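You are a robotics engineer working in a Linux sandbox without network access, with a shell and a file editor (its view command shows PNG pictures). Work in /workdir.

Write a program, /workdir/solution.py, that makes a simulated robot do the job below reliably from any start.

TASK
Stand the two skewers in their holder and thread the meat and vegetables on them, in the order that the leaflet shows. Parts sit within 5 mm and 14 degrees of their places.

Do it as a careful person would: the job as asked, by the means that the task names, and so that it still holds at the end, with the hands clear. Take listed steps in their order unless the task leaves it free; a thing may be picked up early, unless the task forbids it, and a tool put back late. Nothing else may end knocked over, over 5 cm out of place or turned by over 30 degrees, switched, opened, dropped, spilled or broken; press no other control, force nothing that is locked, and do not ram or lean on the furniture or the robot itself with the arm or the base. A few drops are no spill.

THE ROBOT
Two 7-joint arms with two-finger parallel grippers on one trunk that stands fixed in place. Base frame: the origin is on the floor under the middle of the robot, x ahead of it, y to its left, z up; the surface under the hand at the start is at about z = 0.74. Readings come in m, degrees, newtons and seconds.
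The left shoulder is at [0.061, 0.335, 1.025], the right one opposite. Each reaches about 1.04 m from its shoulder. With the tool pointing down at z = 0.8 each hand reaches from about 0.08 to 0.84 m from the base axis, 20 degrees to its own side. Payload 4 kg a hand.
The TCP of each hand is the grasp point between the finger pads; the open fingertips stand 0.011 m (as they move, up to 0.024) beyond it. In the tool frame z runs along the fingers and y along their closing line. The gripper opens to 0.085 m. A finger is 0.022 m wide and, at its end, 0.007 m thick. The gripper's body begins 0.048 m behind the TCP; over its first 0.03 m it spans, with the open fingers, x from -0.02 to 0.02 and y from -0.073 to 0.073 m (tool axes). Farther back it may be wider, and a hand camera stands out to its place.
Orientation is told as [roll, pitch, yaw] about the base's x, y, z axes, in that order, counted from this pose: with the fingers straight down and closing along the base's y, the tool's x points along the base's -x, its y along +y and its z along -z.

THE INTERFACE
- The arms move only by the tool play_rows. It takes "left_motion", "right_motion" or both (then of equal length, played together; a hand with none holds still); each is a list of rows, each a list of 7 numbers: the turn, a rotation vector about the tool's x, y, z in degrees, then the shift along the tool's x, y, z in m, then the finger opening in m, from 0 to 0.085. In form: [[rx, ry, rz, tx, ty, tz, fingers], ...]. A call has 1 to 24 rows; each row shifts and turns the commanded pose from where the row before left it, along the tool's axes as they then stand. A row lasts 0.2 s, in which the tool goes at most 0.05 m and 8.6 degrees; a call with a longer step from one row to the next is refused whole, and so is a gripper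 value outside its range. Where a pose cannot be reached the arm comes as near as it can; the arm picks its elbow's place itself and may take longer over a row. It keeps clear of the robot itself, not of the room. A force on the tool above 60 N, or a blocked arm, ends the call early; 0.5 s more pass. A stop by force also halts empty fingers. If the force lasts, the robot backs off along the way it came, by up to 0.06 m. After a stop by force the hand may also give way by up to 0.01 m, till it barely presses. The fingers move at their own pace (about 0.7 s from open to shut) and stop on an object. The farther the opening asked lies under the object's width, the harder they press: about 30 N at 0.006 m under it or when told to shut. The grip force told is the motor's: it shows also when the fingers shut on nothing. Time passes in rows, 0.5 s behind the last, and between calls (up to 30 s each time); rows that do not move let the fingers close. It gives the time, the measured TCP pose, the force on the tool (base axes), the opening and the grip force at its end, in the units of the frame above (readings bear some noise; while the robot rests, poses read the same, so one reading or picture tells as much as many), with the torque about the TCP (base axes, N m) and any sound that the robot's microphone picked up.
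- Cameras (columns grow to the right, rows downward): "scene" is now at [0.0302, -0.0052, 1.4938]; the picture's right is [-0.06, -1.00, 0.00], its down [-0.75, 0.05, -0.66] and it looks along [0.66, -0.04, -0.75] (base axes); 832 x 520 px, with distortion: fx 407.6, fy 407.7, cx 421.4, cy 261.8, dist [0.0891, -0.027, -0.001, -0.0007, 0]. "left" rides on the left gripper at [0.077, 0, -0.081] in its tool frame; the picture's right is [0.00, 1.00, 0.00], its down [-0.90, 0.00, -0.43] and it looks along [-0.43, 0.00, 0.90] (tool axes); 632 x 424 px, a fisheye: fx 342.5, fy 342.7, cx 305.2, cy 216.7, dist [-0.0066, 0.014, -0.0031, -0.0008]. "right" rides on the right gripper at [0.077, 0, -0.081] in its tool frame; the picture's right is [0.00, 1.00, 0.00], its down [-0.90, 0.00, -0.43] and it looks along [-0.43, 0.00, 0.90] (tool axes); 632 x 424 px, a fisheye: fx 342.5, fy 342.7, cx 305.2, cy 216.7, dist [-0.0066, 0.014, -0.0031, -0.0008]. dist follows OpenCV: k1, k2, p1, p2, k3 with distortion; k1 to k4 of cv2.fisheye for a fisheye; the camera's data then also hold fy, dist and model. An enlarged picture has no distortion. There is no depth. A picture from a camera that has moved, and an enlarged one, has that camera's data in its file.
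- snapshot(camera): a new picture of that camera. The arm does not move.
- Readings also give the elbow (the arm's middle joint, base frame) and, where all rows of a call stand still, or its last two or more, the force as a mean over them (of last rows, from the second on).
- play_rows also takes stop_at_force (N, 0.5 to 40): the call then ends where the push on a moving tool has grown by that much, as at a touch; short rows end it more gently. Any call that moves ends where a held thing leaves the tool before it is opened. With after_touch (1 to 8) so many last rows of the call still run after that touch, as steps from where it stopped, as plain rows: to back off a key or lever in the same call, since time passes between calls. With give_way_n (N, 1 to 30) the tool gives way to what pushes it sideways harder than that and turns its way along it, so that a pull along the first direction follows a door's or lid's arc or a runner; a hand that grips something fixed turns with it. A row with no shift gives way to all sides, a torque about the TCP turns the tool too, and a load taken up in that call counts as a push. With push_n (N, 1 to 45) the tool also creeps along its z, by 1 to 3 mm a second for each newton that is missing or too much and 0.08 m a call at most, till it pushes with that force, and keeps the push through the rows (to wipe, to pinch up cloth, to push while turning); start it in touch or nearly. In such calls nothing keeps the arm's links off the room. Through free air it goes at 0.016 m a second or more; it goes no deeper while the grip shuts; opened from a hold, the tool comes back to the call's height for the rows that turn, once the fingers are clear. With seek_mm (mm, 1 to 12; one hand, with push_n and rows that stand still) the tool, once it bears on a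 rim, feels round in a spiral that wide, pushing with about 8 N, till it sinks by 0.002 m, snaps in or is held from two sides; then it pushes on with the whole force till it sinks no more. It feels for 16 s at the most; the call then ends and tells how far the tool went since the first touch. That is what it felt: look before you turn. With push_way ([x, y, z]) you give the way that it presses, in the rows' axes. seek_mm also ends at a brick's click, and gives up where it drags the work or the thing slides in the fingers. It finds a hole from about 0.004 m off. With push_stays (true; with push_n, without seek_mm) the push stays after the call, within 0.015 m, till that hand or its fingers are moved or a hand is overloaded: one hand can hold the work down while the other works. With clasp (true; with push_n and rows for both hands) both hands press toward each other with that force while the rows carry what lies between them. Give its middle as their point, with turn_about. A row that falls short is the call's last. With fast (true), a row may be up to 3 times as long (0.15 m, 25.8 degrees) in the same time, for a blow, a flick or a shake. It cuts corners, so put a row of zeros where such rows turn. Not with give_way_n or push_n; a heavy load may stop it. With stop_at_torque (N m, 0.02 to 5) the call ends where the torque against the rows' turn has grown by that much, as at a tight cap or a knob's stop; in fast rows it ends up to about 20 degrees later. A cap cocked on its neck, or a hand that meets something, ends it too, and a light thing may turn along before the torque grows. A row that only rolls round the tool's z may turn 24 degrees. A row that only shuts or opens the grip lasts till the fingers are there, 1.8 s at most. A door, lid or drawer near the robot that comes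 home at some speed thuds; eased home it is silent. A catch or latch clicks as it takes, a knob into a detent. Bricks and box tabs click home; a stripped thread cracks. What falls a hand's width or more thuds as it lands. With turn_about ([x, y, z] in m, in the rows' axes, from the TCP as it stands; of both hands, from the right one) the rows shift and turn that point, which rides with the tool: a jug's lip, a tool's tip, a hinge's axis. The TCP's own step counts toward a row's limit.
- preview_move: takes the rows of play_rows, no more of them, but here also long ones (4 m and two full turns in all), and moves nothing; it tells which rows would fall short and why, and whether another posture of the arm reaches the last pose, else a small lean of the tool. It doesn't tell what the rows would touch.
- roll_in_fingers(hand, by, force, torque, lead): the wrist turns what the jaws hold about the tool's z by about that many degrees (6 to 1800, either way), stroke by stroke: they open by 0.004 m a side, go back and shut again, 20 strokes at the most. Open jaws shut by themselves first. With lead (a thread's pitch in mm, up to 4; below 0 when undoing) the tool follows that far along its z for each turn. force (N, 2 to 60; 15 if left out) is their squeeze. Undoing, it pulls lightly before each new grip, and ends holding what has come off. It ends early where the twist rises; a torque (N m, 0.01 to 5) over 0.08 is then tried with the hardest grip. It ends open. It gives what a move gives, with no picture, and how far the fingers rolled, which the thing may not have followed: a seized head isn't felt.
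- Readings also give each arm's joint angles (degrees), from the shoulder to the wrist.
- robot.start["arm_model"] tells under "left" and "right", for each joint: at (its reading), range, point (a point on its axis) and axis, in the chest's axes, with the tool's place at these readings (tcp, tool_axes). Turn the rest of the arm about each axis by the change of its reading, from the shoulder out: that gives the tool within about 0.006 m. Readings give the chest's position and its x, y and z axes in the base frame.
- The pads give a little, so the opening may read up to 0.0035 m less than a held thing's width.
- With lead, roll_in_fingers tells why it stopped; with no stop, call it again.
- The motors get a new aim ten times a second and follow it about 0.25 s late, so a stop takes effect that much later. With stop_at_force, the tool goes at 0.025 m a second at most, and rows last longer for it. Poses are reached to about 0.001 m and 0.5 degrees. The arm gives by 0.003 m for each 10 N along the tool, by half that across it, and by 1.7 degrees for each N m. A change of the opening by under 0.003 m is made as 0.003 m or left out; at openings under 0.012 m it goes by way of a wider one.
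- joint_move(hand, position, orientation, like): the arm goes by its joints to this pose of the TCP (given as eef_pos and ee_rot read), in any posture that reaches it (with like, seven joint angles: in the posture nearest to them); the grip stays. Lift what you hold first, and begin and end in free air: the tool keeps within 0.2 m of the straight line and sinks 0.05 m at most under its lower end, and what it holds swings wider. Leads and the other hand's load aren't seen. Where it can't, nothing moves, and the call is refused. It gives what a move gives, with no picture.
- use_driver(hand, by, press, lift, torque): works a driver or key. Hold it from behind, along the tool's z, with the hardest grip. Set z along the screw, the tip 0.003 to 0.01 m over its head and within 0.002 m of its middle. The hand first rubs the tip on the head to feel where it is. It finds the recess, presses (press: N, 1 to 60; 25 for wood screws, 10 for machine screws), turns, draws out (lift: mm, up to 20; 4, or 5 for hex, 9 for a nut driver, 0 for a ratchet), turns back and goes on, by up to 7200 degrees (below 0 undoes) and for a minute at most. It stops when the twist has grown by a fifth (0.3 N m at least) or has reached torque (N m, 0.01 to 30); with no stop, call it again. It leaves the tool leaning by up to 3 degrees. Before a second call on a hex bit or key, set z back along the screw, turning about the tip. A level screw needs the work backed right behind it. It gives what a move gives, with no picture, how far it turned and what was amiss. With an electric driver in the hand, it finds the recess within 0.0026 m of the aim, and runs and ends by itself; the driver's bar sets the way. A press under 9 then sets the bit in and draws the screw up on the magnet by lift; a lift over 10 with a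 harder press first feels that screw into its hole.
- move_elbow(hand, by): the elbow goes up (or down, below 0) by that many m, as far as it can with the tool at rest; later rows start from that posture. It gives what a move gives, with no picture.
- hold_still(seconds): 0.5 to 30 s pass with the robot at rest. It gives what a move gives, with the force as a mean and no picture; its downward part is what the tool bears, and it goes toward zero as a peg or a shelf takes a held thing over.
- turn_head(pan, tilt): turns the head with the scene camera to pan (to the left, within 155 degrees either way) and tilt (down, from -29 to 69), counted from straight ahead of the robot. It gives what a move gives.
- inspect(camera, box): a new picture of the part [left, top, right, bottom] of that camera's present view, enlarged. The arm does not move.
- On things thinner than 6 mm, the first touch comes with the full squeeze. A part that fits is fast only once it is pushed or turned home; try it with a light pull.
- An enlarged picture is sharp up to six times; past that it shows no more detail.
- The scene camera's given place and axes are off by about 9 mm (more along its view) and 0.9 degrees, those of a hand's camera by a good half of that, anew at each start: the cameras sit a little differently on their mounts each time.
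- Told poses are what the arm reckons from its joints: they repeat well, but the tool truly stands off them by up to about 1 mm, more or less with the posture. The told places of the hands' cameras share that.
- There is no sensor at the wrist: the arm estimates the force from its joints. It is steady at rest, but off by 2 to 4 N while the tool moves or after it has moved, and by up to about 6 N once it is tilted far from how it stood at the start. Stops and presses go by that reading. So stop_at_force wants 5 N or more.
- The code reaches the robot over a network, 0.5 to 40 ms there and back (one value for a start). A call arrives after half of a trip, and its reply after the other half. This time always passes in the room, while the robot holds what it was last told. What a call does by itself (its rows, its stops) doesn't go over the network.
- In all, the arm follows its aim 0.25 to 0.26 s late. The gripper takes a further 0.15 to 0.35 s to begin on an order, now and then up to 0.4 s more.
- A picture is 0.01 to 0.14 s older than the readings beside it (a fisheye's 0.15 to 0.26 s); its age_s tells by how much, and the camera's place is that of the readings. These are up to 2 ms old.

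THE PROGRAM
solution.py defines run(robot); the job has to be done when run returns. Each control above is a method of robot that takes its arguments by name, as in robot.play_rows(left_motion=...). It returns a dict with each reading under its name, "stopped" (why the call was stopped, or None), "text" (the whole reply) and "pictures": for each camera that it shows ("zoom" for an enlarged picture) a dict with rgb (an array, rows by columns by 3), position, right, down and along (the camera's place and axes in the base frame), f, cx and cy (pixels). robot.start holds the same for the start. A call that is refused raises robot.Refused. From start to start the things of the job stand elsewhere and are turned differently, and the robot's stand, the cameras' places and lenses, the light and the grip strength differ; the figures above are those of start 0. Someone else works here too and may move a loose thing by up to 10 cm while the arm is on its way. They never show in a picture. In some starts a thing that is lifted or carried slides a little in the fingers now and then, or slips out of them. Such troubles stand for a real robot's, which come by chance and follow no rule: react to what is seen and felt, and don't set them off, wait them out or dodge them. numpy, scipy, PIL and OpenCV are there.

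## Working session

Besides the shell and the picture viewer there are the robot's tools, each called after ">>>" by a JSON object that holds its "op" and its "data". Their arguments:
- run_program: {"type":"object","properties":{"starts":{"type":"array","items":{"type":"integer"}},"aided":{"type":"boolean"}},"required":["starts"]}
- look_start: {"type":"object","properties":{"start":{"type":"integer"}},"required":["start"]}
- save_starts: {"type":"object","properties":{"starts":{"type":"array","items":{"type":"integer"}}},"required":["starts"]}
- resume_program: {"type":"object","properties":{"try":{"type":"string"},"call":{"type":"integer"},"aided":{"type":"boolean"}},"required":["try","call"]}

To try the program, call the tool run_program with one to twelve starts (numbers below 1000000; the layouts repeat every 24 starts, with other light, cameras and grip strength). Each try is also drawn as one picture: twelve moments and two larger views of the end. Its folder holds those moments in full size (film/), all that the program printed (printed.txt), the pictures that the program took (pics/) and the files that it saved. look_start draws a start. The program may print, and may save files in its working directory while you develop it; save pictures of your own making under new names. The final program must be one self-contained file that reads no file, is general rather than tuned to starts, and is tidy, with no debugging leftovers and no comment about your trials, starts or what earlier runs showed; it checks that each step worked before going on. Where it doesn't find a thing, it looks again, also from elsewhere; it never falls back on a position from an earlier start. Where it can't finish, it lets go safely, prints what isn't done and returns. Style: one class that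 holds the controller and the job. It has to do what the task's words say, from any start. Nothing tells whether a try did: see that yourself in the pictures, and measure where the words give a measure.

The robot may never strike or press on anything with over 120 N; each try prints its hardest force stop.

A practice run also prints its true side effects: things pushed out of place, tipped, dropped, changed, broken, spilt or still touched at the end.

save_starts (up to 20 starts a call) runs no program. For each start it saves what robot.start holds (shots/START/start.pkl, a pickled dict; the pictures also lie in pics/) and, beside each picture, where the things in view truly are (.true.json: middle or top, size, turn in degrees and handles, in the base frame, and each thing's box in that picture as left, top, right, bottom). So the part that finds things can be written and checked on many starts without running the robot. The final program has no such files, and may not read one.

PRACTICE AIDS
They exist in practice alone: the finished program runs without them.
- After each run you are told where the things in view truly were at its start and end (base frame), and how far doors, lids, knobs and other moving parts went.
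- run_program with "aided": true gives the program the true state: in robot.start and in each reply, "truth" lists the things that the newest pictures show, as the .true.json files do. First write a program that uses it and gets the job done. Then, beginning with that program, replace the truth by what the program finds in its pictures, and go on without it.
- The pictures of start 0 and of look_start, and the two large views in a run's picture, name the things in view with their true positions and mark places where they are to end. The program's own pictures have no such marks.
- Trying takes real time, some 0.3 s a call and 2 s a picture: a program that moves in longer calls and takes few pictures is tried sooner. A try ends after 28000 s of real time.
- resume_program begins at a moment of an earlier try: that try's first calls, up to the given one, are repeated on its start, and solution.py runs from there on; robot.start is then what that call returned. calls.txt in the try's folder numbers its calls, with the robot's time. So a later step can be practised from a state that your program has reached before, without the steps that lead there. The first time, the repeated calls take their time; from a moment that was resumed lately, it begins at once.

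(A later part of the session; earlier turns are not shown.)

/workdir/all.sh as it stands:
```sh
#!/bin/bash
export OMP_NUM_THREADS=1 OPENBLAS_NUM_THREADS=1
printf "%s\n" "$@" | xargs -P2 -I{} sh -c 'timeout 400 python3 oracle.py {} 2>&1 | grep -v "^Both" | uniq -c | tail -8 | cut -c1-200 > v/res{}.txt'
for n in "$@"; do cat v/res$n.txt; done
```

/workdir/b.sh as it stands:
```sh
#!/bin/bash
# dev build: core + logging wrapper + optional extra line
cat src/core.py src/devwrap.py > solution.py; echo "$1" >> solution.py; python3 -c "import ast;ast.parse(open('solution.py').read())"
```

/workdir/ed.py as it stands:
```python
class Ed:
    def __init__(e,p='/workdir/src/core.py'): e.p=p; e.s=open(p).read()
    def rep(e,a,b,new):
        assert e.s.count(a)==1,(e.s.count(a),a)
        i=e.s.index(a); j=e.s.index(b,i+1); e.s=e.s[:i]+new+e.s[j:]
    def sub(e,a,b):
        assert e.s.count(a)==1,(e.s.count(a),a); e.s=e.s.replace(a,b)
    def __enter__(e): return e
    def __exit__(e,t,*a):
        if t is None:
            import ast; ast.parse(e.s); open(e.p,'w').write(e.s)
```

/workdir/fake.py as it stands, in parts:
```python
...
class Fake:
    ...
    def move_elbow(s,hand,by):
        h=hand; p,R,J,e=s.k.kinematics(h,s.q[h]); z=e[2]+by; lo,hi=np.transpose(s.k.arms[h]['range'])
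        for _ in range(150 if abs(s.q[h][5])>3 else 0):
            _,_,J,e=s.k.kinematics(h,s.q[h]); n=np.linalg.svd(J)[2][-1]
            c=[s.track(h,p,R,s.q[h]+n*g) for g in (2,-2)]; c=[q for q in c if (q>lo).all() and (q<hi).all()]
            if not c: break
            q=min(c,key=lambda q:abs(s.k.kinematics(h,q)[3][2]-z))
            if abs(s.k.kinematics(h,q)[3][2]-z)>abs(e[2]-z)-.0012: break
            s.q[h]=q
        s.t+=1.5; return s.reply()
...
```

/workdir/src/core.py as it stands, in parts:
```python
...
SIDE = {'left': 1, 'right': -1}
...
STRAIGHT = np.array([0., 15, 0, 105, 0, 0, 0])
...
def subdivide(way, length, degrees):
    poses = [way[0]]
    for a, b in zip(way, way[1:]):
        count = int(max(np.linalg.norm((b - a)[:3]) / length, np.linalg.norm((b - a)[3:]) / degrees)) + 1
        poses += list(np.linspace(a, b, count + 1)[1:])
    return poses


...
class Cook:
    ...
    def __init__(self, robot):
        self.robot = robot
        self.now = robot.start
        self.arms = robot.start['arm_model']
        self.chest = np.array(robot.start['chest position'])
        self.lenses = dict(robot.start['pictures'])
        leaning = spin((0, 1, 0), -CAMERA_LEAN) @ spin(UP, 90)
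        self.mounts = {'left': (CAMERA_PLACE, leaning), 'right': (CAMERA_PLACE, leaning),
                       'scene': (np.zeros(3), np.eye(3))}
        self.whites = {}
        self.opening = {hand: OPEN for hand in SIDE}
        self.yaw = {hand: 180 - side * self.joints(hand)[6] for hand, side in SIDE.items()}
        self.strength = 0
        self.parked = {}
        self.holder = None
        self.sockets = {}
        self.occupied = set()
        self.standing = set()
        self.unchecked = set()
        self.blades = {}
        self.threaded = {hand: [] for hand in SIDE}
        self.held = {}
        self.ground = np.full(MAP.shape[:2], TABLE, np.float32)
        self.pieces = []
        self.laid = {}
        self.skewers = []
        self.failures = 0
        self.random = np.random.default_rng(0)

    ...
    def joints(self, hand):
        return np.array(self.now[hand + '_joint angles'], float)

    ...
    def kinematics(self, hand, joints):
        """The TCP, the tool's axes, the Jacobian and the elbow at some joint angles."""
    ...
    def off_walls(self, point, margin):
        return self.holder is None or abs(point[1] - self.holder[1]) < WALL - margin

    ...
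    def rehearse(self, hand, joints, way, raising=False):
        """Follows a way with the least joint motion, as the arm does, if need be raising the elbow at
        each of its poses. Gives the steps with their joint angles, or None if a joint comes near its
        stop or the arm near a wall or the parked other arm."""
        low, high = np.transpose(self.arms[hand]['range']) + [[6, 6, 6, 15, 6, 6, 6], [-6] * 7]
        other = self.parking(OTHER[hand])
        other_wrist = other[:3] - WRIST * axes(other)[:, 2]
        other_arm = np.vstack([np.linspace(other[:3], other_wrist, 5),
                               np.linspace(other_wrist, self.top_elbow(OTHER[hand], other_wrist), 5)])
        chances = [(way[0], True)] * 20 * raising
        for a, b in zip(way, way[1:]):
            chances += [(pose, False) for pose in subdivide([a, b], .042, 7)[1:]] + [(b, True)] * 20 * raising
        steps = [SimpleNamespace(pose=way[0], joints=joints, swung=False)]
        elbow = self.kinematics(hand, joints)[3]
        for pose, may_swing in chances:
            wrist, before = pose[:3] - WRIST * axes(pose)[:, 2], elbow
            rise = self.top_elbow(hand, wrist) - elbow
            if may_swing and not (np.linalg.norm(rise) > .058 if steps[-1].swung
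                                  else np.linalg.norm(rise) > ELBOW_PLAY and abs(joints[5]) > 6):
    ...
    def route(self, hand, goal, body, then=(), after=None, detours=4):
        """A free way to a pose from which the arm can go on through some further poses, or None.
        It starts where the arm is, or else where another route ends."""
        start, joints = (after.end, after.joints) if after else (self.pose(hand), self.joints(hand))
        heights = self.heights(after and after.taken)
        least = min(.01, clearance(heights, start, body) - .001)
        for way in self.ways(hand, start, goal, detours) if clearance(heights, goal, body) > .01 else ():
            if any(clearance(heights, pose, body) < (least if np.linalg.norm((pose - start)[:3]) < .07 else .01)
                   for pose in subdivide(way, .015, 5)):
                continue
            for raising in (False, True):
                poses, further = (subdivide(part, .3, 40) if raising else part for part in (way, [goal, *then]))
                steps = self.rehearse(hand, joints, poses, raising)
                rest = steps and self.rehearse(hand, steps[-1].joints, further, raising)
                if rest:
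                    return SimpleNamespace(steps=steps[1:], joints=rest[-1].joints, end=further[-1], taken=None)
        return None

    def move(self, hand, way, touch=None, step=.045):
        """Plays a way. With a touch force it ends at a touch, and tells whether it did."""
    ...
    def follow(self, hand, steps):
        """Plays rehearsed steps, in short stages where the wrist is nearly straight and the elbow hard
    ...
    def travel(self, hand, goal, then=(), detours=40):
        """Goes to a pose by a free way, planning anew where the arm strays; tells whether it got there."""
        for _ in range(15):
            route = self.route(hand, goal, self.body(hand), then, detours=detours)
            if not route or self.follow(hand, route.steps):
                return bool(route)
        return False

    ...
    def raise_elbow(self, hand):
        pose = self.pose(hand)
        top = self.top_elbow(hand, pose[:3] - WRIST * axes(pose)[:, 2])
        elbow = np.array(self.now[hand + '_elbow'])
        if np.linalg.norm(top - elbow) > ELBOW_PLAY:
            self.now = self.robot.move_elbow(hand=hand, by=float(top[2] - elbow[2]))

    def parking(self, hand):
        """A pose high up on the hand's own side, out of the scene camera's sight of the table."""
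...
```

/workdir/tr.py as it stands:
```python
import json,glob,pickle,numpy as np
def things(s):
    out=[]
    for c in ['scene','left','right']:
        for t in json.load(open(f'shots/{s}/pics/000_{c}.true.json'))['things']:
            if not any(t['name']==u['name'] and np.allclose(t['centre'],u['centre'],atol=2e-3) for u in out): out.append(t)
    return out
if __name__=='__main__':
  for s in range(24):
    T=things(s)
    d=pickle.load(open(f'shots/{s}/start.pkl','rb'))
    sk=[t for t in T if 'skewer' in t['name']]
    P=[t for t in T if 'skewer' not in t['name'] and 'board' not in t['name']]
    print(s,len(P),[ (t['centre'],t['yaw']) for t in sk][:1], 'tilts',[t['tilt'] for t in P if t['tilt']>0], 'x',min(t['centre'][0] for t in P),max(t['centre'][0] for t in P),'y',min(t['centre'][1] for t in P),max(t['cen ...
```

```bash
cd /workdir && cat oracle.py
```

```text
from fake import *
from types import SimpleNamespace as NS
import time
C.stripe=lambda v,a,b,w,s:(2,(a+b)/2)
class Oracle(C.Cook):
    def setup(c,n):
        c.n=n; c.T=[NS(kind=[k for k in C.FOOD if k in t['name']][0],centre=np.array(t['centre']),axes=C.spin(C.UP,t['yaw'])) for t in things(n) if any(k in t['name'] for k in C.FOOD)]
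        c.S=[NS(middle=np.array(t['centre'])+(0,.081,0),way=np.array([0,-1.,0])) for t in things(n) if 'beech' in t['name']]; c.moves=0; c.log=[]
    def prepare(c):
        for h in C.SIDE: c.raise_elbow(h)
        for h in C.SIDE: c.park(h)
        furnish(c,c.n); y0=c.holder[1]
        c.ground[c.holder_area((-.04,-.11),(.04,.11))&(c.ground<.75)]=C.PLATE
        for b in (.076,-.065): c.ground[C.footprint([(x,y0+b+e) for x in (.535,.625) for e in (-.013,.013)])]=C.BARS
        for t in things(c.n):
            if 'board' in t['name']: c.ground[C.footprint([np.array(t['centre'])+C.spin(C.UP,t['yaw'])@(a,b,0) for a in (-.122,.122) for b in (-.122,.122)])]=C.BOARD
        for p in c.T:
            p.centre[2]=c.ground[C.footprint(p.centre,.008)].max()+C.FOOD[p.kind][0][2]
    def survey(c,w):
        for h in C.SIDE: c.park(h)
        c.pieces=[NS(kind=p.kind,centre=p.centre.copy(),axes=None,true=p) for p in c.T]; c.skewers=list(c.S)
    def zoom(c,cam,pts,m):
        p,R=c.carrier(cam); return NS(place=p+R@c.mounts[cam][0])
    def sight(c,v,*a): return NS(view=v,slot=1)
    silhouette=sight
    def locate(c,p,s): c.set_pose(p,p.true.centre.copy(),p.true.axes)
    def fit_piece(c,k,s,centre,g,st=0): return centre,g[0]
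    def fit_handle(c,s,m,w,f): return m,w
    def slot_in_hand(c,h,k,e): return e
    def pinch(c,h,w): c.fingers(h,w)
    strays=0
    def follow(c,h,st):
        r=super().follow(h,st); c.strays+=not r; return r
    def stands(c,s): return True
    def share(c,*a): return 1
    def take(c,p,g):
        super().take(p,g); c.T=[t for t in c.T if t is not p.true]; P=c.pose(g.hand); R=C.axes(P); c.inh=(p.kind,(p.centre-P[:3])@R,R.T@getattr(g,'turned',p.axes))
    def put(c,h,pose):
        super().put(h,pose); k,o,A=c.inh; R=C.axes(pose); ce=pose[:3]+R@o; ce[2]=C.lookup(c.ground,ce)+C.FOOD[k][0][2]
        c.T.append(NS(kind=k,centre=ce,axes=C.spin(C.UP,C.bearing((R@A)[:,0])))); c.moves+=1
    def stand(c,s):
        super().stand(s); c.S=[x for x in c.S if x is not s]
    def move(c,h,way,**k):
        r=super().move(h,way,**k); c.log.append(f"{c.now['t']:.0f} {h[0]} {len(way)} {np.round(way[-1]*[1e3,1e3,1e3,1,1,1]).astype(int)} {qs(c,h)} ey {c.now[h+'_elbow'][1]:.2f}"); return r
def sim(n):
    f=Fake(n); c=Oracle(f); c.setup(n); t=time.time(); c.run()
    print(n,'y0',y0of(n),'t',round(f.t),'real',round(time.time()-t),'moves',c.moves,'jm',f.jm,'hits',f.hit[:2],'wall %.3f'%f.wall,'strays',c.strays,flush=True); return c
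if __name__=='__main__':
    for n in sys.argv[1:]:
        c=sim(int(n)); open(f'v/sim{n}.txt','w').write('\n'.join(c.log))
```

```bash
cd /workdir && cat > e1.py <<'EOF'
from ed import Ed
with Ed() as e:
    e.sub("""        self.parked = {}
""","""        self.parked = {}
        self.raised = {hand: STRAIGHT for hand in SIDE}
""")
    e.sub("""        chances = [(way[0], True)] * 20 * raising
""","""        chances = [(way[0], True)] * 20 if raising and np.abs(joints - self.raised[hand]).max() > 1 else []
""")
    e.sub("""                poses, further = (subdivide(part, .3, 40) if raising else part for part in (way, [goal, *then]))
                steps = self.rehearse(hand, joints, poses, raising)
                rest = steps and self.rehearse(hand, steps[-1].joints, further, raising)
                if rest:
                    return SimpleNamespace(steps=steps[1:], joints=rest[-1].joints, end=further[-1], taken=None)
""","""                steps = self.rehearse(hand, joints, subdivide(way, .3, 40) if raising else way, raising)
                rest = steps and self.rehearse(hand, steps[-1].joints, [goal, *then])
                if rest:
                    return SimpleNamespace(steps=steps[1:], joints=rest[-1].joints, end=rest[-1].pose, taken=None)
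""")
    e.sub("""            self.now = self.robot.move_elbow(hand=hand, by=float(top[2] - elbow[2]))
""","""            self.now = self.robot.move_elbow(hand=hand, by=float(top[2] - elbow[2]))
        self.raised[hand] = self.joints(hand)
""")
with Ed('fake.py') as e:
    e.sub("-.0012: break","-float(os.environ.get('E',.0006)): break")
EOF
python3 e1.py && (time W=1.25 E=.0012 ./all.sh 2 5 6 17 7 1) 2>&1
```

```text
      1 2 y0 -0.15 t 788 real 22 moves 10 jm 4 hits [] wall 0.613 strays 8
      1 5 y0 -0.05 t 777 real 25 moves 9 jm 5 hits [] wall 0.602 strays 15
      1 6 y0 -0.1 t 739 real 16 moves 8 jm 5 hits [] wall 0.600 strays 11
      1 17 y0 -0.2 t 789 real 21 moves 9 jm 3 hits [] wall 0.624 strays 15
      1 7 y0 -0.2 t 729 real 18 moves 9 jm 2 hits [] wall 0.616 strays 11
      1 1 y0 -0.05 t 771 real 21 moves 9 jm 6 hits [] wall 0.599 strays 14

real	1m8.702s
user	2m5.519s
sys	0m0.310s
```

```bash
cd /workdir && for n in 17 7 2; do echo == $n; awk '{ey=$NF; if ($2=="l" && ey>='$( [ $n = 2 ] && echo 0.455 || echo 0.405 )') print}' v/sim$n.txt | head -12; done; (time W=1.25 ./all.sh 0 3 4 8 9 10 11 12 13 14 15 16 18 19 20 21 22 23) 2>&1
```

```text
== 17
722 l 22 [651  31 820  85   0  60] [-13  73 -36  66 -32  55 115] ey 0.42
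723 l 1 [651  31 820  85   0  60] [-13  73 -36  66 -32  55 115] ey 0.42
724 l 1 [651  31 775  85   0  60] [-12  77 -35  64 -32  54 118] ey 0.42
726 l 1 [651  31 820  85   0  60] [-13  73 -36  66 -32  55 115] ey 0.42
== 7
413 l 8 [626  91 820 110   0  60] [-13  58 -18 100  95 -42 -28] ey 0.42
417 l 1 [626  91 775 110   0  60] [-11  63 -14  99  90 -45 -22] ey 0.41
== 2
444 l 8 [458 229 833 160  25  18] [-31  36 -32 122 -33  22  52] ey 0.46
      1 0 y0 -0.1 t 857 real 23 moves 12 jm 4 hits [] wall 0.626 strays 5
      1 3 y0 -0.1 t 757 real 25 moves 9 jm 6 hits [] wall 0.597 strays 4
      1 4 y0 -0.1 t 718 real 15 moves 8 jm 5 hits [] wall 0.594 strays 8
      1 8 y0 -0.1 t 683 real 15 moves 6 jm 4 hits [] wall 0.589 strays 5
      1 9 y0 -0.05 t 746 real 19 moves 7 jm 6 hits [] wall 0.593 strays 5
      1 10 y0 -0.1 t 804 real 23 moves 10 jm 6 hits [] wall 0.614 strays 7
      1 11 y0 -0.1 t 729 real 19 moves 7 jm 4 hits [] wall 0.596 strays 4
      1 12 y0 -0.1 t 741 real 21 moves 8 jm 5 hits [] wall 0.592 strays 4
      1 13 y0 -0.1 t 711 real 15 moves 6 jm 5 hits [] wall 0.598 strays 4
      1 14 y0 -0.1 t 775 real 19 moves 9 jm 5 hits [] wall 0.598 strays 3
      1 15 y0 -0.05 t 802 real 19 moves 7 jm 7 hits [] wall 0.586 strays 21
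      1 16 y0 -0.1 t 751 real 28 moves 8 jm 5 hits [] wall 0.598 strays 5
      1 18 y0 -0.05 t 751 real 17 moves 7 jm 5 hits [] wall 0.580 strays 4
      1 19 y0 -0.1 t 802 real 23 moves 11 jm 5 hits [] wall 0.594 strays 6
      1 20 y0 -0.1 t 709 real 18 moves 7 jm 5 hits [] wall 0.611 strays 4
      1 21 y0 -0.1 t 839 real 26 moves 11 jm 5 hits [] wall 0.572 strays 3
      1 22 y0 -0.1 t 803 real 21 moves 10 jm 5 hits [] wall 0.590 strays 7
      1 23 y0 -0.1 t 820 real 21 moves 10 jm 5 hits [] wall 0.585 strays 3

real	3m17.064s
user	6m13.007s
sys	0m0.961s
```

```bash
cd /workdir && cat > e1.py <<'EOF'
from ed import Ed
with Ed() as e:
    e.sub("""        steps = [SimpleNamespace(pose=way[0], joints=joints, swung=False)]
        elbow = self.kinematics(hand, joints)[3]
""","""        elbow = self.kinematics(hand, joints)[3]
        steps = [SimpleNamespace(pose=way[0], joints=joints, elbow=elbow, swung=False)]
""")
    e.sub("steps.append(SimpleNamespace(pose=pose, joints=joints, swung=may_swing))","steps.append(SimpleNamespace(pose=pose, joints=joints, elbow=elbow, swung=may_swing))")
    e.rep("    def follow(self","    def travel(self",'''    def follow(self, hand, steps):
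        """Plays rehearsed steps and tells whether the arm kept to them. The stages are short near a
        wall, and where the wrist is nearly straight and the elbow hard to foresee."""
        stage = []
        for step, following in zip(steps, steps[1:] + [None]):
            if step.swung:
                self.raise_elbow(hand)
            else:
                stage.append(step.pose)
                if following and not following.swung and (
                        len(stage) < 2 or (abs(following.joints[5]) > 20 and self.off_walls(following.elbow, .14))):
                    continue
                self.move(hand, stage)
                stage = []
            elbow = self.kinematics(hand, self.joints(hand))[3]
            astray = elbow - step.elbow
            if (np.linalg.norm(astray) > .025 or np.abs(step.joints - self.joints(hand)).max() > 15
                    or (astray[1] * SIDE[hand] > .005 and not self.off_walls(elbow, .115))):
                return False
        return True

''')
EOF
python3 e1.py && (time W=1.25 ./all.sh 0 17 7 2 10 20; W=0.8 ./all.sh 0 17 7 2 5 6 10 20) 2>&1
```

```text
      1 0 y0 -0.1 t 858 real 24 moves 12 jm 4 hits [] wall 0.600 strays 5
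      1 17 y0 -0.2 t 804 real 23 moves 9 jm 4 hits [] wall 0.600 strays 7
      1 7 y0 -0.2 t 756 real 19 moves 9 jm 5 hits [] wall 0.597 strays 5
      1 2 y0 -0.15 t 770 real 23 moves 10 jm 3 hits [] wall 0.597 strays 4
      1 10 y0 -0.1 t 808 real 25 moves 10 jm 6 hits [] wall 0.608 strays 8
      1 20 y0 -0.1 t 712 real 18 moves 7 jm 5 hits [] wall 0.603 strays 4

real	1m8.357s
user	2m13.341s
sys	0m0.309s
      1 0 y0 -0.1 t 858 real 24 moves 12 jm 5 hits [] wall 0.566 strays 6
      1 17 y0 -0.2 t 801 real 23 moves 9 jm 4 hits [] wall 0.595 strays 9
      1 7 y0 -0.2 t 734 real 20 moves 9 jm 3 hits [] wall 0.577 strays 2
      1 2 y0 -0.15 t 738 real 21 moves 9 jm 4 hits [] wall 0.583 strays 5
      1 5 y0 -0.05 t 755 real 26 moves 9 jm 5 hits [] wall 0.585 strays 0
      1 6 y0 -0.1 t 719 real 17 moves 8 jm 4 hits [] wall 0.583 strays 3
      1 10 y0 -0.1 t 800 real 25 moves 10 jm 6 hits [] wall 0.595 strays 2
      1 20 y0 -0.1 t 723 real 17 moves 7 jm 7 hits [] wall 0.568 strays 7
```

```bash
cd /workdir && cp src/core.py src/core_018.py && ./b.sh "_OPT['stop']=lambda s: s.now['t']>2200 or len(_TROUBLE)>25"
```

```text
(no output)
```

>>> {"op": "run_program", "data": {"starts": [1,7,11,12,13,14,15,16,19,20,22,23], "aided": true}}

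```text
start 1: the program ran to its end; ended at 1269 s after 891 calls; force stops 0; side effects: none; picture: runs/018_start1/film.png
truly, at the start (base frame, m): beech-handled skewer middle [0.556, -0.053, 0.759], turned 180.0 degrees; beech-handled skewer middle [0.604, -0.053, 0.759], turned -180.0 degrees; lamb cube middle [0.666, -0.036, 0.757], turned -9.0 degrees; onion chunk middle [0.504, -0.185, 0.749], turned 142.0 degrees; lamb cube middle [0.75, 0.182, 0.766], turned 56.0 degrees; pepper chunk middle [0.598, -0.254, 0.755], turned -84.0 degrees; lamb cube middle [0.694, 0.245, 0.766], turned 115.0 degrees; chicken cube middle [0.685, 0.392, 0.754], turned -2.0 degrees; pepper chunk middle [0.775, -0.341, 0.762], turned -165.0 degrees; chicken cube middle [0.815, 0.091, 0.754], turned 75.0 degrees; small tomato middle [0.757, -0.095, 0.76], turned -167.0 degrees; chicken cube middle [0.628, 0.103, 0.758], turned 91.0 degrees; white prep board middle [0.685, 0.24, 0.746], turned -90.0 degrees
truly, at the end (base frame, m): beech-handled skewer middle [0.72, 0.01, 0.853], turned -90.0 degrees; beech-handled skewer middle [0.72, -0.11, 0.853], turned -90.0 degrees; lamb cube middle [0.72, 0.01, 0.822], turned -91.0 degrees; onion chunk middle [0.72, 0.01, 0.845], turned 87.0 degrees; lamb cube middle [0.719, 0.009, 0.916], turned -91.0 degrees; pepper chunk middle [0.719, -0.11, 0.845], turned -91.0 degrees; lamb cube middle [0.72, 0.01, 0.868], turned 87.0 degrees; chicken cube middle [0.72, -0.11, 0.868], turned -91.0 degrees; pepper chunk middle [0.719, 0.009, 0.892], turned -91.0 degrees; chicken cube middle [0.815, 0.091, 0.754], turned 75.0 degrees; small tomato middle [0.72, -0.109, 0.896], turned -91.0 degrees; chicken cube middle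 [0.72, -0.11, 0.821], turned 89.0 degrees; blue prep board middle [0.661, -0.38, 0.746], turned -83.0 degrees; white prep board middle [0.685, 0.24, 0.746], turned -90.0 degrees
t 1269 real 1735 pics 279 standing 2 threaded [5, 4] ['141 there is no way to move the chicken', '152 there is no way to move the chicken', '162 there is no way to move the chicken', '223 there is no way to move the chicken', '233 there is no way to move the chicken', '245 there is no way to move the chicken', '702 there is no way to move the chicken', '712 there is no way to move the chicken', '722 there is no way to move the chicken', '772 there is no way to move the chicken', '783 there is no way to move the chicken', '795 there is no way to move the chicken', '1089 there is no way to move the chicken', '1098 there is no way to move the chicken']

start 7: the program ran to its end; ended at 1573 s after 1083 calls; force stops 0; side effects: sk tomato0 broken; picture: runs/018_start7/film.png
truly, at the start (base frame, m): beech-handled skewer middle [0.556, -0.203, 0.759], turned 180.0 degrees; beech-handled skewer middle [0.604, -0.203, 0.759], turned -180.0 degrees; lamb cube middle [0.734, -0.227, 0.76], turned 24.0 degrees; onion chunk middle [0.661, -0.224, 0.749], turned -92.0 degrees; lamb cube middle [0.766, -0.063, 0.754], turned -80.0 degrees; pepper chunk middle [0.535, -0.547, 0.762], turned 77.0 degrees; lamb cube middle [0.583, -0.052, 0.754], turned 90.0 degrees; chicken cube middle [0.774, -0.166, 0.756], turned -131.0 degrees; pepper chunk middle [0.571, -0.606, 0.762], turned 86.0 degrees; chicken cube middle [0.605, 0.24, 0.757], turned 5.0 degrees; small tomato middle [0.814, -0.645, 0.756], turned -42.0 degrees; chicken cube middle [0.824, 0.197, 0.758], turned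 -8.0 degrees; white prep board middle [0.69, 0.111, 0.746], turned -84.0 degrees; blue prep board middle [0.657, -0.519, 0.746], turned -99.0 degrees
truly, at the end (base frame, m): beech-handled skewer middle [0.72, -0.26, 0.853], turned -90.0 degrees; beech-handled skewer middle [0.72, -0.14, 0.853], turned -92.0 degrees; lamb cube middle [0.72, -0.14, 0.868], turned 88.0 degrees; onion chunk middle [0.72, -0.14, 0.845], turned -92.0 degrees; lamb cube middle [0.72, -0.14, 0.822], turned -92.0 degrees; pepper chunk middle [0.72, -0.26, 0.845], turned 89.0 degrees; lamb cube middle [0.583, -0.052, 0.754], turned 90.0 degrees; chicken cube middle [0.72, -0.26, 0.821], turned -93.0 degrees; pepper chunk middle [0.72, -0.14, 0.892], turned 88.0 degrees; chicken cube middle [0.605, 0.24, 0.757], turned 5.0 degrees; small tomato middle [0.612, -0.441, 0.766], turned 78.0 degrees; chicken cube middle [0.72, -0.26, 0.868], turned -94.0 degrees; blue prep board middle [0.657, -0.519, 0.746], turned -99.0 degrees; white prep board middle [0.69, 0.111, 0.746], turned -84.0 degrees
t 1573 real 1974 pics 230 standing 2 threaded [4, 3] ['377 the lamb has slid in the fingers', '386 the lamb is not on its seat', '475 the chicken is not where it was', '1285 the tomato has moved', '1307 the tomato has moved', '1322 the tomato has moved', '1389 the tomato has moved']

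start 11: the program ran to its end; ended at 1114 s after 748 calls; force stops 0; side effects: none; picture: runs/018_start11/film.png
truly, at the start (base frame, m): beech-handled skewer middle [0.556, -0.103, 0.759], turned 180.0 degrees; beech-handled skewer middle [0.604, -0.103, 0.759], turned -180.0 degrees; lamb cube middle [0.559, 0.137, 0.766], turned 79.0 degrees; onion chunk middle [0.645, -0.338, 0.761], turned -94.0 degrees; lamb cube middle [0.502, 0.121, 0.759], turned -143.0 degrees; pepper chunk middle [0.53, -0.378, 0.75], turned 147.0 degrees; lamb cube middle [0.705, 0.285, 0.766], turned 70.0 degrees; chicken cube middle [0.783, -0.049, 0.754], turned -107.0 degrees; pepper chunk middle [0.777, -0.171, 0.75], turned 146.0 degrees; chicken cube middle [0.779, 0.281, 0.765], turned 175.0 degrees; small tomato middle [0.67, -0.491, 0.766], turned -170.0 degrees; chicken cube middle [0.62, 0.194, 0.765], turned -48.0 degrees; white prep board middle [0.661, 0.226, 0.746], turned -102.0 degrees
truly, at the end (base frame, m): beech-handled skewer middle [0.72, -0.16, 0.853], turned -90.0 degrees; beech-handled skewer middle [0.72, -0.04, 0.853], turned -90.0 degrees; lamb cube middle [0.72, -0.04, 0.822], turned 88.0 degrees; onion chunk middle [0.72, -0.04, 0.845], turned -92.0 degrees; lamb cube middle [0.72, -0.04, 0.868], turned -92.0 degrees; pepper chunk middle [0.72, -0.04, 0.892], turned 91.0 degrees; lamb cube middle [0.721, -0.04, 0.916], turned -90.0 degrees; chicken cube middle [0.72, -0.16, 0.821], turned 90.0 degrees; pepper chunk middle [0.72, -0.159, 0.845], turned -92.0 degrees; chicken cube middle [0.72, -0.16, 0.924], turned 89.0 degrees; small tomato middle [0.72, -0.16, 0.896], turned -92.0 degrees; chicken cube middle [0.72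, -0.159, 0.868], turned -91.0 degrees; white prep board middle [0.661, 0.226, 0.746], turned -102.0 degrees; blue prep board middle [0.688, -0.373, 0.746], turned -91.0 degrees
t 1114 real 1455 pics 187 standing 2 threaded [5, 5] []

start 12: the program ran to its end; ended at 1056 s after 706 calls; force stops 0; side effects: sk tomato0 broken; picture: runs/018_start12/film.png
truly, at the start (base frame, m): beech-handled skewer middle [0.556, -0.103, 0.759], turned 180.0 degrees; beech-handled skewer middle [0.604, -0.103, 0.759], turned -180.0 degrees; lamb cube middle [0.701, -0.07, 0.76], turned 120.0 degrees; onion chunk middle [0.647, -0.372, 0.761], turned -51.0 degrees; lamb cube middle [0.646, 0.287, 0.766], turned 173.0 degrees; pepper chunk middle [0.585, -0.373, 0.762], turned 39.0 degrees; lamb cube middle [0.766, 0.336, 0.766], turned -48.0 degrees; chicken cube middle [0.749, 0.142, 0.765], turned 69.0 degrees; pepper chunk middle [0.648, -0.483, 0.762], turned 108.0 degrees; chicken cube middle [0.507, 0.06, 0.754], turned 4.0 degrees; small tomato middle [0.672, -0.228, 0.755], turned -47.0 degrees; chicken cube middle [0.78, 0.271, 0.765], turned -75.0 degrees; white prep board middle [0.658, 0.232, 0.746], turned -87.0 degrees
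truly, at the end (base frame, m): beech-handled skewer middle [0.72, -0.16, 0.853], turned -85.0 degrees; beech-handled skewer middle [0.72, -0.04, 0.853], turned -91.0 degrees; lamb cube middle [0.72, -0.04, 0.822], turned 89.0 degrees; onion chunk middle [0.72, -0.04, 0.845], turned -92.0 degrees; lamb cube middle [0.72, -0.04, 0.868], turned 89.0 degrees; pepper chunk middle [0.72, -0.16, 0.845], turned -88.0 degrees; lamb cube middle [0.72, -0.04, 0.916], turned -93.0 degrees; chicken cube middle [0.72, -0.159, 0.868], turned 93.0 degrees; pepper chunk middle [0.721, -0.04, 0.892], turned 91.0 degrees; chicken cube middle [0.72, -0.16, 0.821], turned 94.0 degrees; small tomato middle [0.72, -0.16, 0.896], turned -80.0 degrees; chicken cube middle [0.72, -0.159, 0.924], turned -90.0 degrees; white prep board middle [0.658, 0.232, 0.746], turned -87.0 degrees; blue prep board middle [0.678, -0.377, 0.746], turned -97.0 degrees
t 1056 real 1402 pics 177 standing 2 threaded [5, 5] []

start 13: the program ran to its end; ended at 1012 s after 693 calls; force stops 0; side effects: none; picture: runs/018_start13/film.png
truly, at the start (base frame, m): beech-handled skewer middle [0.556, -0.103, 0.759], turned 180.0 degrees; beech-handled skewer middle [0.604, -0.103, 0.759], turned -180.0 degrees; lamb cube middle [0.788, 0.05, 0.758], turned -152.0 degrees; onion chunk middle [0.519, -0.288, 0.749], turned 168.0 degrees; lamb cube middle [0.764, 0.121, 0.766], turned -11.0 degrees; pepper chunk middle [0.758, -0.482, 0.762], turned 139.0 degrees; lamb cube middle [0.694, 0.089, 0.766], turned 46.0 degrees; chicken cube middle [0.53, 0.213, 0.754], turned -148.0 degrees; pepper chunk middle [0.611, -0.257, 0.752], turned 28.0 degrees; chicken cube middle [0.732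, -0.128, 0.76], turned 116.0 degrees; small tomato middle [0.753, -0.397, 0.766], turned -51.0 degrees; chicken cube middle [0.843, 0.259, 0.754], turned 139.0 degrees; white prep board middle [0.685, 0.19, 0.746], turned -90.0 degrees; blue prep board middle [0.672, -0.391, 0.746], turned -87.0 degrees
truly, at the end (base frame, m): beech-handled skewer middle [0.72, -0.16, 0.853], turned -90.0 degrees; beech-handled skewer middle [0.72, -0.04, 0.853], turned -90.0 degrees; lamb cube middle [0.72, -0.041, 0.822], turned -94.0 degrees; onion chunk middle [0.72, -0.041, 0.845], turned -94.0 degrees; lamb cube middle [0.72, -0.04, 0.916], turned -94.0 degrees; pepper chunk middle [0.721, -0.041, 0.892], turned 90.0 degrees; lamb cube middle [0.72, -0.041, 0.868], turned -94.0 degrees; chicken cube middle [0.72, -0.16, 0.868], turned -91.0 degrees; pepper chunk middle [0.72, -0.159, 0.845], turned -90.0 degrees; chicken cube middle [0.72, -0.16, 0.821], turned -94.0 degrees; small tomato middle [0.721, -0.159, 0.896], turned -92.0 degrees; chicken cube middle [0.72, -0.16, 0.924], turned 88.0 degrees; blue prep board middle [0.672, -0.391, 0.746], turned -87.0 degrees; white prep board middle [0.685, 0.19, 0.746], turned -90.0 degrees
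t 1012 real 1344 pics 172 standing 2 threaded [5, 5] []

start 14: the program ran to its end; ended at 1109 s after 747 calls; force stops 0; side effects: none; picture: runs/018_start14/film.png
truly, at the start (base frame, m): beech-handled skewer middle [0.556, -0.103, 0.759], turned 180.0 degrees; beech-handled skewer middle [0.604, -0.103, 0.759], turned -180.0 degrees; lamb cube middle [0.673, 0.232, 0.766], turned 111.0 degrees; onion chunk middle [0.712, -0.436, 0.761], turned 154.0 degrees; lamb cube middle [0.7, 0.358, 0.754], turned 68.0 degrees; pepper chunk middle [0.594, -0.269, 0.75], turned -142.0 degrees; lamb cube middle [0.695, 0.134, 0.766], turned 132.0 degrees; chicken cube middle [0.801, 0.299, 0.765], turned -172.0 degrees; pepper chunk middle [0.753, -0.072, 0.756], turned -121.0 degrees; chicken cube middle [0.58, 0.232, 0.765], turned 135.0 degrees; small tomato middle [0.712, -0.505, 0.766], turned 122.0 degrees; chicken cube middle [0.616, 0.293, 0.765], turned -126.0 degrees; white prep board middle [0.69, 0.216, 0.746], turned -96.0 degrees; blue prep board middle [0.684, -0.422, 0.746], turned -98.0 degrees
truly, at the end (base frame, m): beech-handled skewer middle [0.72, -0.16, 0.853], turned -91.0 degrees; beech-handled skewer middle [0.72, -0.04, 0.853], turned -91.0 degrees; lamb cube middle [0.72, -0.04, 0.868], turned 90.0 degrees; onion chunk middle [0.72, -0.04, 0.845], turned -91.0 degrees; lamb cube middle [0.72, -0.04, 0.916], turned 88.0 degrees; pepper chunk middle [0.72, -0.04, 0.892], turned 89.0 degrees; lamb cube middle [0.72, -0.04, 0.822], turned 90.0 degrees; chicken cube middle [0.72, -0.16, 0.924], turned 88.0 degrees; pepper chunk middle [0.721, -0.16, 0.845], turned 87.0 degrees; chicken cube middle [0.721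, -0.16, 0.821], turned 87.0 degrees; small tomato middle [0.721, -0.16, 0.896], turned 89.0 degrees; chicken cube middle [0.72, -0.16, 0.868], turned -93.0 degrees; blue prep board middle [0.684, -0.422, 0.746], turned -98.0 degrees; white prep board middle [0.69, 0.216, 0.746], turned -96.0 degrees
t 1109 real 1485 pics 187 standing 2 threaded [5, 5] []

start 15: the program ran to its end; ended at 1079 s after 712 calls; force stops 0; side effects: none; picture: runs/018_start15/film.png
truly, at the start (base frame, m): beech-handled skewer middle [0.556, -0.053, 0.759], turned 180.0 degrees; beech-handled skewer middle [0.604, -0.053, 0.759], turned -180.0 degrees; lamb cube middle [0.639, 0.177, 0.766], turned 35.0 degrees; onion chunk middle [0.739, -0.03, 0.755], turned -111.0 degrees; lamb cube middle [0.687, 0.273, 0.766], turned 88.0 degrees; pepper chunk middle [0.501, -0.219, 0.75], turned -97.0 degrees; lamb cube middle [0.693, 0.405, 0.754], turned 69.0 degrees; chicken cube middle [0.574, 0.096, 0.754], turned -91.0 degrees; pepper chunk middle [0.787, -0.385, 0.762], turned 84.0 degrees; chicken cube middle [0.753, 0.302, 0.765], turned 160.0 degrees; small tomato middle [0.599, -0.426, 0.766], turned 21.0 degrees; chicken cube middle [0.719, 0.045, 0.76], turned -124.0 degrees; white prep board middle [0.649, 0.227, 0.746], turned -97.0 degrees; blue prep board middle [0.701, -0.364, 0.746], turned -88.0 degrees
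truly, at the end (base frame, m): beech-handled skewer middle [0.72, -0.11, 0.853], turned -90.0 degrees; beech-handled skewer middle [0.72, 0.01, 0.853], turned -89.0 degrees; lamb cube middle [0.72, 0.01, 0.822], turned 90.0 degrees; onion chunk middle [0.72, 0.01, 0.845], turned -92.0 degrees; lamb cube middle [0.72, 0.01, 0.868], turned 88.0 degrees; pepper chunk middle [0.72, -0.11, 0.845], turned -91.0 degrees; lamb cube middle [0.72, 0.01, 0.916], turned 89.0 degrees; chicken cube middle [0.72, -0.109, 0.868], turned -89.0 degrees; pepper chunk middle [0.721, 0.01, 0.892], turned 90.0 degrees; chicken cube middle [0.72, -0.109, 0.924], turned 88.0 degrees; small tomato middle [0.72, -0.109, 0.896], turned -91.0 degrees; chicken cube middle [0.72, -0.109, 0.821], turned -90.0 degrees; blue prep board middle [0.701, -0.364, 0.746], turned -88.0 degrees; white prep board middle [0.649, 0.227, 0.746], turned -97.0 degrees
t 1079 real 1461 pics 182 standing 2 threaded [5, 5] []

start 16: the program ran to its end; ended at 650 s after 435 calls; force stops 0; side effects: none; picture: runs/018_start16/film.png
truly, at the start (base frame, m): beech-handled skewer middle [0.556, -0.103, 0.759], turned 180.0 degrees; beech-handled skewer middle [0.604, -0.103, 0.759], turned -180.0 degrees; lamb cube middle [0.837, 0.246, 0.754], turned -49.0 degrees; onion chunk middle [0.816, -0.105, 0.749], turned 170.0 degrees; lamb cube middle [0.653, 0.147, 0.766], turned 159.0 degrees; pepper chunk middle [0.759, -0.458, 0.762], turned -92.0 degrees; lamb cube middle [0.51, 0.089, 0.754], turned 28.0 degrees; chicken cube middle [0.588, 0.078, 0.754], turned -65.0 degrees; pepper chunk middle [0.672, -0.303, 0.762], turned -106.0 degrees; chicken cube middle [0.566, 0.298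, 0.765], turned 173.0 degrees; small tomato middle [0.674, -0.516, 0.766], turned -109.0 degrees; chicken cube middle [0.742, 0.148, 0.765], turned 116.0 degrees; white prep board middle [0.649, 0.223, 0.746], turned -88.0 degrees
truly, at the end (base frame, m): beech-handled skewer middle [0.72, -0.04, 0.853], turned -90.0 degrees; beech-handled skewer middle [0.72, -0.16, 0.853], turned -90.0 degrees; lamb cube middle [0.837, 0.246, 0.754], turned -49.0 degrees; onion chunk middle [0.816, -0.105, 0.749], turned 170.0 degrees; lamb cube middle [0.72, -0.04, 0.822], turned 90.0 degrees; pepper chunk middle [0.759, -0.458, 0.762], turned -92.0 degrees; lamb cube middle [0.51, 0.089, 0.754], turned 28.0 degrees; chicken cube middle [0.72, -0.159, 0.821], turned 88.0 degrees; pepper chunk middle [0.672, -0.303, 0.762], turned -106.0 degrees; chicken cube middle [0.566, 0.298, 0.765], turned 173.0 degrees; small tomato middle [0.674, -0.516, 0.766], turned -109.0 degrees; chicken cube middle [0.742, 0.148, 0.765], turned 116.0 degrees; white prep board middle [0.649, 0.223, 0.746], turned -88.0 degrees; blue prep board middle [0.672, -0.414, 0.746], turned -102.0 degrees
t 650 real 913 pics 150 standing 2 threaded [1, 1] ['84 there is no way to move the onion', '97 there is no way to move the onion', '108 there is no way to move the onion', '179 there is no way to move the onion', '190 there is no way to move the onion', '202 there is no way to move the onion', '426 there is no way to move the onion', '442 there is no way to move the onion', '465 there is no way to move the onion', '479 there is no way to move the onion', '496 there is no way to move the onion', '508 there is no way to move the onion', '520 there is no way to move the onion', '532 there is no way to move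 the onion']

start 19: the program ran to its end; ended at 1409 s after 933 calls; force stops 0; side effects: none; picture: runs/018_start19/film.png
truly, at the start (base frame, m): beech-handled skewer middle [0.556, -0.103, 0.759], turned 180.0 degrees; beech-handled skewer middle [0.604, -0.103, 0.759], turned -180.0 degrees; lamb cube middle [0.796, -0.162, 0.754], turned 152.0 degrees; onion chunk middle [0.783, -0.333, 0.761], turned -39.0 degrees; lamb cube middle [0.554, 0.304, 0.766], turned -119.0 degrees; pepper chunk middle [0.714, -0.19, 0.756], turned 89.0 degrees; lamb cube middle [0.69, -0.031, 0.76], turned 111.0 degrees; chicken cube middle [0.698, 0.101, 0.759], turned 53.0 degrees; pepper chunk middle [0.567, -0.55, 0.762], turned -92.0 degrees; chicken cube middle [0.652, 0.038, 0.754], turned 120.0 degrees; small tomato middle [0.67, -0.242, 0.755], turned 4.0 degrees; chicken cube middle [0.732, -0.1, 0.76], turned -139.0 degrees; white prep board middle [0.644, 0.229, 0.746], turned -82.0 degrees; blue prep board middle [0.673, -0.438, 0.746], turned -91.0 degrees
truly, at the end (base frame, m): beech-handled skewer middle [0.72, -0.16, 0.853], turned -94.0 degrees; beech-handled skewer middle [0.72, -0.04, 0.853], turned -90.0 degrees; lamb cube middle [0.72, -0.04, 0.822], turned 90.0 degrees; onion chunk middle [0.72, -0.04, 0.845], turned -91.0 degrees; lamb cube middle [0.72, -0.04, 0.916], turned 89.0 degrees; pepper chunk middle [0.72, -0.16, 0.845], turned -95.0 degrees; lamb cube middle [0.72, -0.04, 0.868], turned 90.0 degrees; chicken cube middle [0.72, -0.16, 0.924], turned 88.0 degrees; pepper chunk middle [0.72, -0.04, 0.892], turned -89.0 degrees; chicken cube middle [0.72, -0.16, 0.868], turned 84.0 degrees; small tomato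 middle [0.719, -0.16, 0.896], turned 86.0 degrees; chicken cube middle [0.72, -0.16, 0.821], turned 84.0 degrees; blue prep board middle [0.673, -0.438, 0.746], turned -91.0 degrees; white prep board middle [0.644, 0.229, 0.746], turned -82.0 degrees
t 1409 real 1874 pics 224 standing 2 threaded [5, 5] ['718 the lamb has slid in the fingers', '1040 what the left hand carried slipped out', '1128 what the left hand carried slipped out', '1222 the lamb has slid in the fingers']

start 20: the program ran to its end; ended at 1016 s after 676 calls; force stops 0; side effects: none; picture: runs/018_start20/film.png
truly, at the start (base frame, m): beech-handled skewer middle [0.556, -0.103, 0.759], turned 180.0 degrees; beech-handled skewer middle [0.604, -0.103, 0.759], turned -180.0 degrees; lamb cube middle [0.764, 0.045, 0.754], turned -112.0 degrees; onion chunk middle [0.692, -0.312, 0.761], turned 100.0 degrees; lamb cube middle [0.533, 0.184, 0.754], turned -103.0 degrees; pepper chunk middle [0.563, -0.473, 0.762], turned 52.0 degrees; lamb cube middle [0.509, -0.004, 0.754], turned 104.0 degrees; chicken cube middle [0.655, 0.286, 0.765], turned -130.0 degrees; pepper chunk middle [0.508, -0.374, 0.755], turned -131.0 degrees; chicken cube middle [0.741, -0.099, 0.76], turned -2.0 degrees; small tomato middle [0.829, -0.341, 0.754], turned 167.0 degrees; chicken cube middle [0.686, 0.129, 0.765], turned 158.0 degrees; blue prep board middle [0.657, -0.43, 0.746], turned -80.0 degrees; white prep board middle [0.697, 0.209, 0.746], turned -91.0 degrees
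truly, at the end (base frame, m): beech-handled skewer middle [0.72, -0.16, 0.853], turned -92.0 degrees; beech-handled skewer middle [0.72, -0.04, 0.853], turned -90.0 degrees; lamb cube middle [0.72, -0.04, 0.822], turned -93.0 degrees; onion chunk middle [0.719, -0.04, 0.845], turned 89.0 degrees; lamb cube middle [0.719, -0.04, 0.868], turned -94.0 degrees; pepper chunk middle [0.72, -0.041, 0.892], turned 89.0 degrees; lamb cube middle [0.719, -0.041, 0.916], turned 90.0 degrees; chicken cube middle [0.72, -0.159, 0.924], turned 86.0 degrees; pepper chunk middle [0.72, -0.16, 0.845], turned -91.0 degrees; chicken cube middle [0.72, -0.16, 0.821], turned -92.0 degrees; small tomato middle [0.72, -0.16, 0.896], turned -91.0 degrees; chicken cube middle [0.72, -0.159, 0.868], turned -92.0 degrees; blue prep board middle [0.657, -0.43, 0.746], turned -80.0 degrees; white prep board middle [0.697, 0.209, 0.746], turned -91.0 degrees
t 1016 real 1335 pics 172 standing 2 threaded [5, 5] []

start 22: the program ran to its end; ended at 1341 s after 914 calls; force stops 0; side effects: sk tomato0 broken; picture: runs/018_start22/film.png
truly, at the start (base frame, m): beech-handled skewer middle [0.556, -0.103, 0.759], turned 180.0 degrees; beech-handled skewer middle [0.604, -0.103, 0.759], turned -180.0 degrees; lamb cube middle [0.698, -0.062, 0.76], turned 97.0 degrees; onion chunk middle [0.669, 0.002, 0.752], turned -178.0 degrees; lamb cube middle [0.604, 0.262, 0.766], turned -18.0 degrees; pepper chunk middle [0.502, -0.425, 0.75], turned 43.0 degrees; lamb cube middle [0.689, -0.12, 0.76], turned 56.0 degrees; chicken cube middle [0.752, 0.273, 0.765], turned 176.0 degrees; pepper chunk middle [0.743, -0.236, 0.75], turned 178.0 degrees; chicken cube middle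 [0.786, 0.008, 0.754], turned 140.0 degrees; small tomato middle [0.78, -0.087, 0.755], turned -56.0 degrees; chicken cube middle [0.681, 0.348, 0.754], turned 179.0 degrees; blue prep board middle [0.647, -0.37, 0.746], turned -91.0 degrees; white prep board middle [0.685, 0.19, 0.746], turned -90.0 degrees
truly, at the end (base frame, m): beech-handled skewer middle [0.72, -0.04, 0.853], turned -90.0 degrees; beech-handled skewer middle [0.72, -0.16, 0.853], turned 91.0 degrees; lamb cube middle [0.72, -0.04, 0.822], turned 88.0 degrees; onion chunk middle [0.72, -0.04, 0.845], turned -92.0 degrees; lamb cube middle [0.72, -0.041, 0.916], turned 88.0 degrees; pepper chunk middle [0.721, -0.04, 0.892], turned -89.0 degrees; lamb cube middle [0.721, -0.04, 0.868], turned 88.0 degrees; chicken cube middle [0.72, -0.16, 0.868], turned 89.0 degrees; pepper chunk middle [0.72, -0.161, 0.845], turned 89.0 degrees; chicken cube middle [0.72, -0.159, 0.821], turned -93.0 degrees; small tomato middle [0.72, -0.16, 0.896], turned 87.0 degrees; chicken cube middle [0.72, -0.159, 0.924], turned 91.0 degrees; white prep board middle [0.685, 0.19, 0.746], turned -90.0 degrees; blue prep board middle [0.647, -0.37, 0.746], turned -91.0 degrees
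t 1341 real 1727 pics 221 standing 2 threaded [5, 5] ['327 what the right hand carried slipped out', '399 what the right hand carried slipped out', '412 the blade is not where it was', '859 what the left hand carried slipped out', '999 the fingers met something on their way to the pepper']

start 23: the program ran to its end; ended at 1263 s after 844 calls; force stops 0; side effects: none; picture: runs/018_start23/film.png
truly, at the start (base frame, m): beech-handled skewer middle [0.556, -0.103, 0.759], turned 180.0 degrees; beech-handled skewer middle [0.604, -0.103, 0.759], turned -180.0 degrees; lamb cube middle [0.806, -0.043, 0.754], turned 114.0 degrees; onion chunk middle [0.532, -0.465, 0.761], turned 114.0 degrees; lamb cube middle [0.649, 0.034, 0.755], turned 172.0 degrees; pepper chunk middle [0.695, -0.493, 0.762], turned -50.0 degrees; lamb cube middle [0.498, 0.18, 0.754], turned -121.0 degrees; chicken cube middle [0.582, 0.298, 0.765], turned -112.0 degrees; pepper chunk middle [0.73, -0.091, 0.756], turned -116.0 degrees; chicken cube middle [0.781, 0.273, 0.765], turned -6.0 degrees; small tomato middle [0.786, -0.241, 0.755], turned 1.0 degrees; chicken cube middle [0.571, 0.114, 0.765], turned 163.0 degrees; white prep board middle [0.648, 0.186, 0.746], turned -96.0 degrees; blue prep board middle [0.651, -0.416, 0.746], turned -96.0 degrees
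truly, at the end (base frame, m): beech-handled skewer middle [0.72, -0.16, 0.853], turned -91.0 degrees; beech-handled skewer middle [0.72, -0.04, 0.853], turned -90.0 degrees; lamb cube middle [0.72, -0.04, 0.822], turned 90.0 degrees; onion chunk middle [0.72, -0.04, 0.845], turned 88.0 degrees; lamb cube middle [0.72, -0.041, 0.868], turned 92.0 degrees; pepper chunk middle [0.72, -0.16, 0.845], turned 90.0 degrees; lamb cube middle [0.72, -0.041, 0.916], turned -91.0 degrees; chicken cube middle [0.72, -0.16, 0.924], turned -94.0 degrees; pepper chunk middle [0.72, -0.041, 0.892], turned -90.0 degrees; chicken cube middle [0.72, -0.16, 0.868], turned -95.0 degrees; small tomato middle [0.72, -0.16, 0.896], turned -90.0 degrees; chicken cube middle [0.72, -0.16, 0.821], turned -94.0 degrees; blue prep board middle [0.651, -0.416, 0.746], turned -96.0 degrees; white prep board middle [0.648, 0.186, 0.746], turned -96.0 degrees
t 1263 real 1681 pics 208 standing 2 threaded [5, 5] ['506 the onion is not where it was', '588 what the left hand carried slipped out', '674 what the right hand carried slipped out', '706 what the right hand carried slipped out']
```

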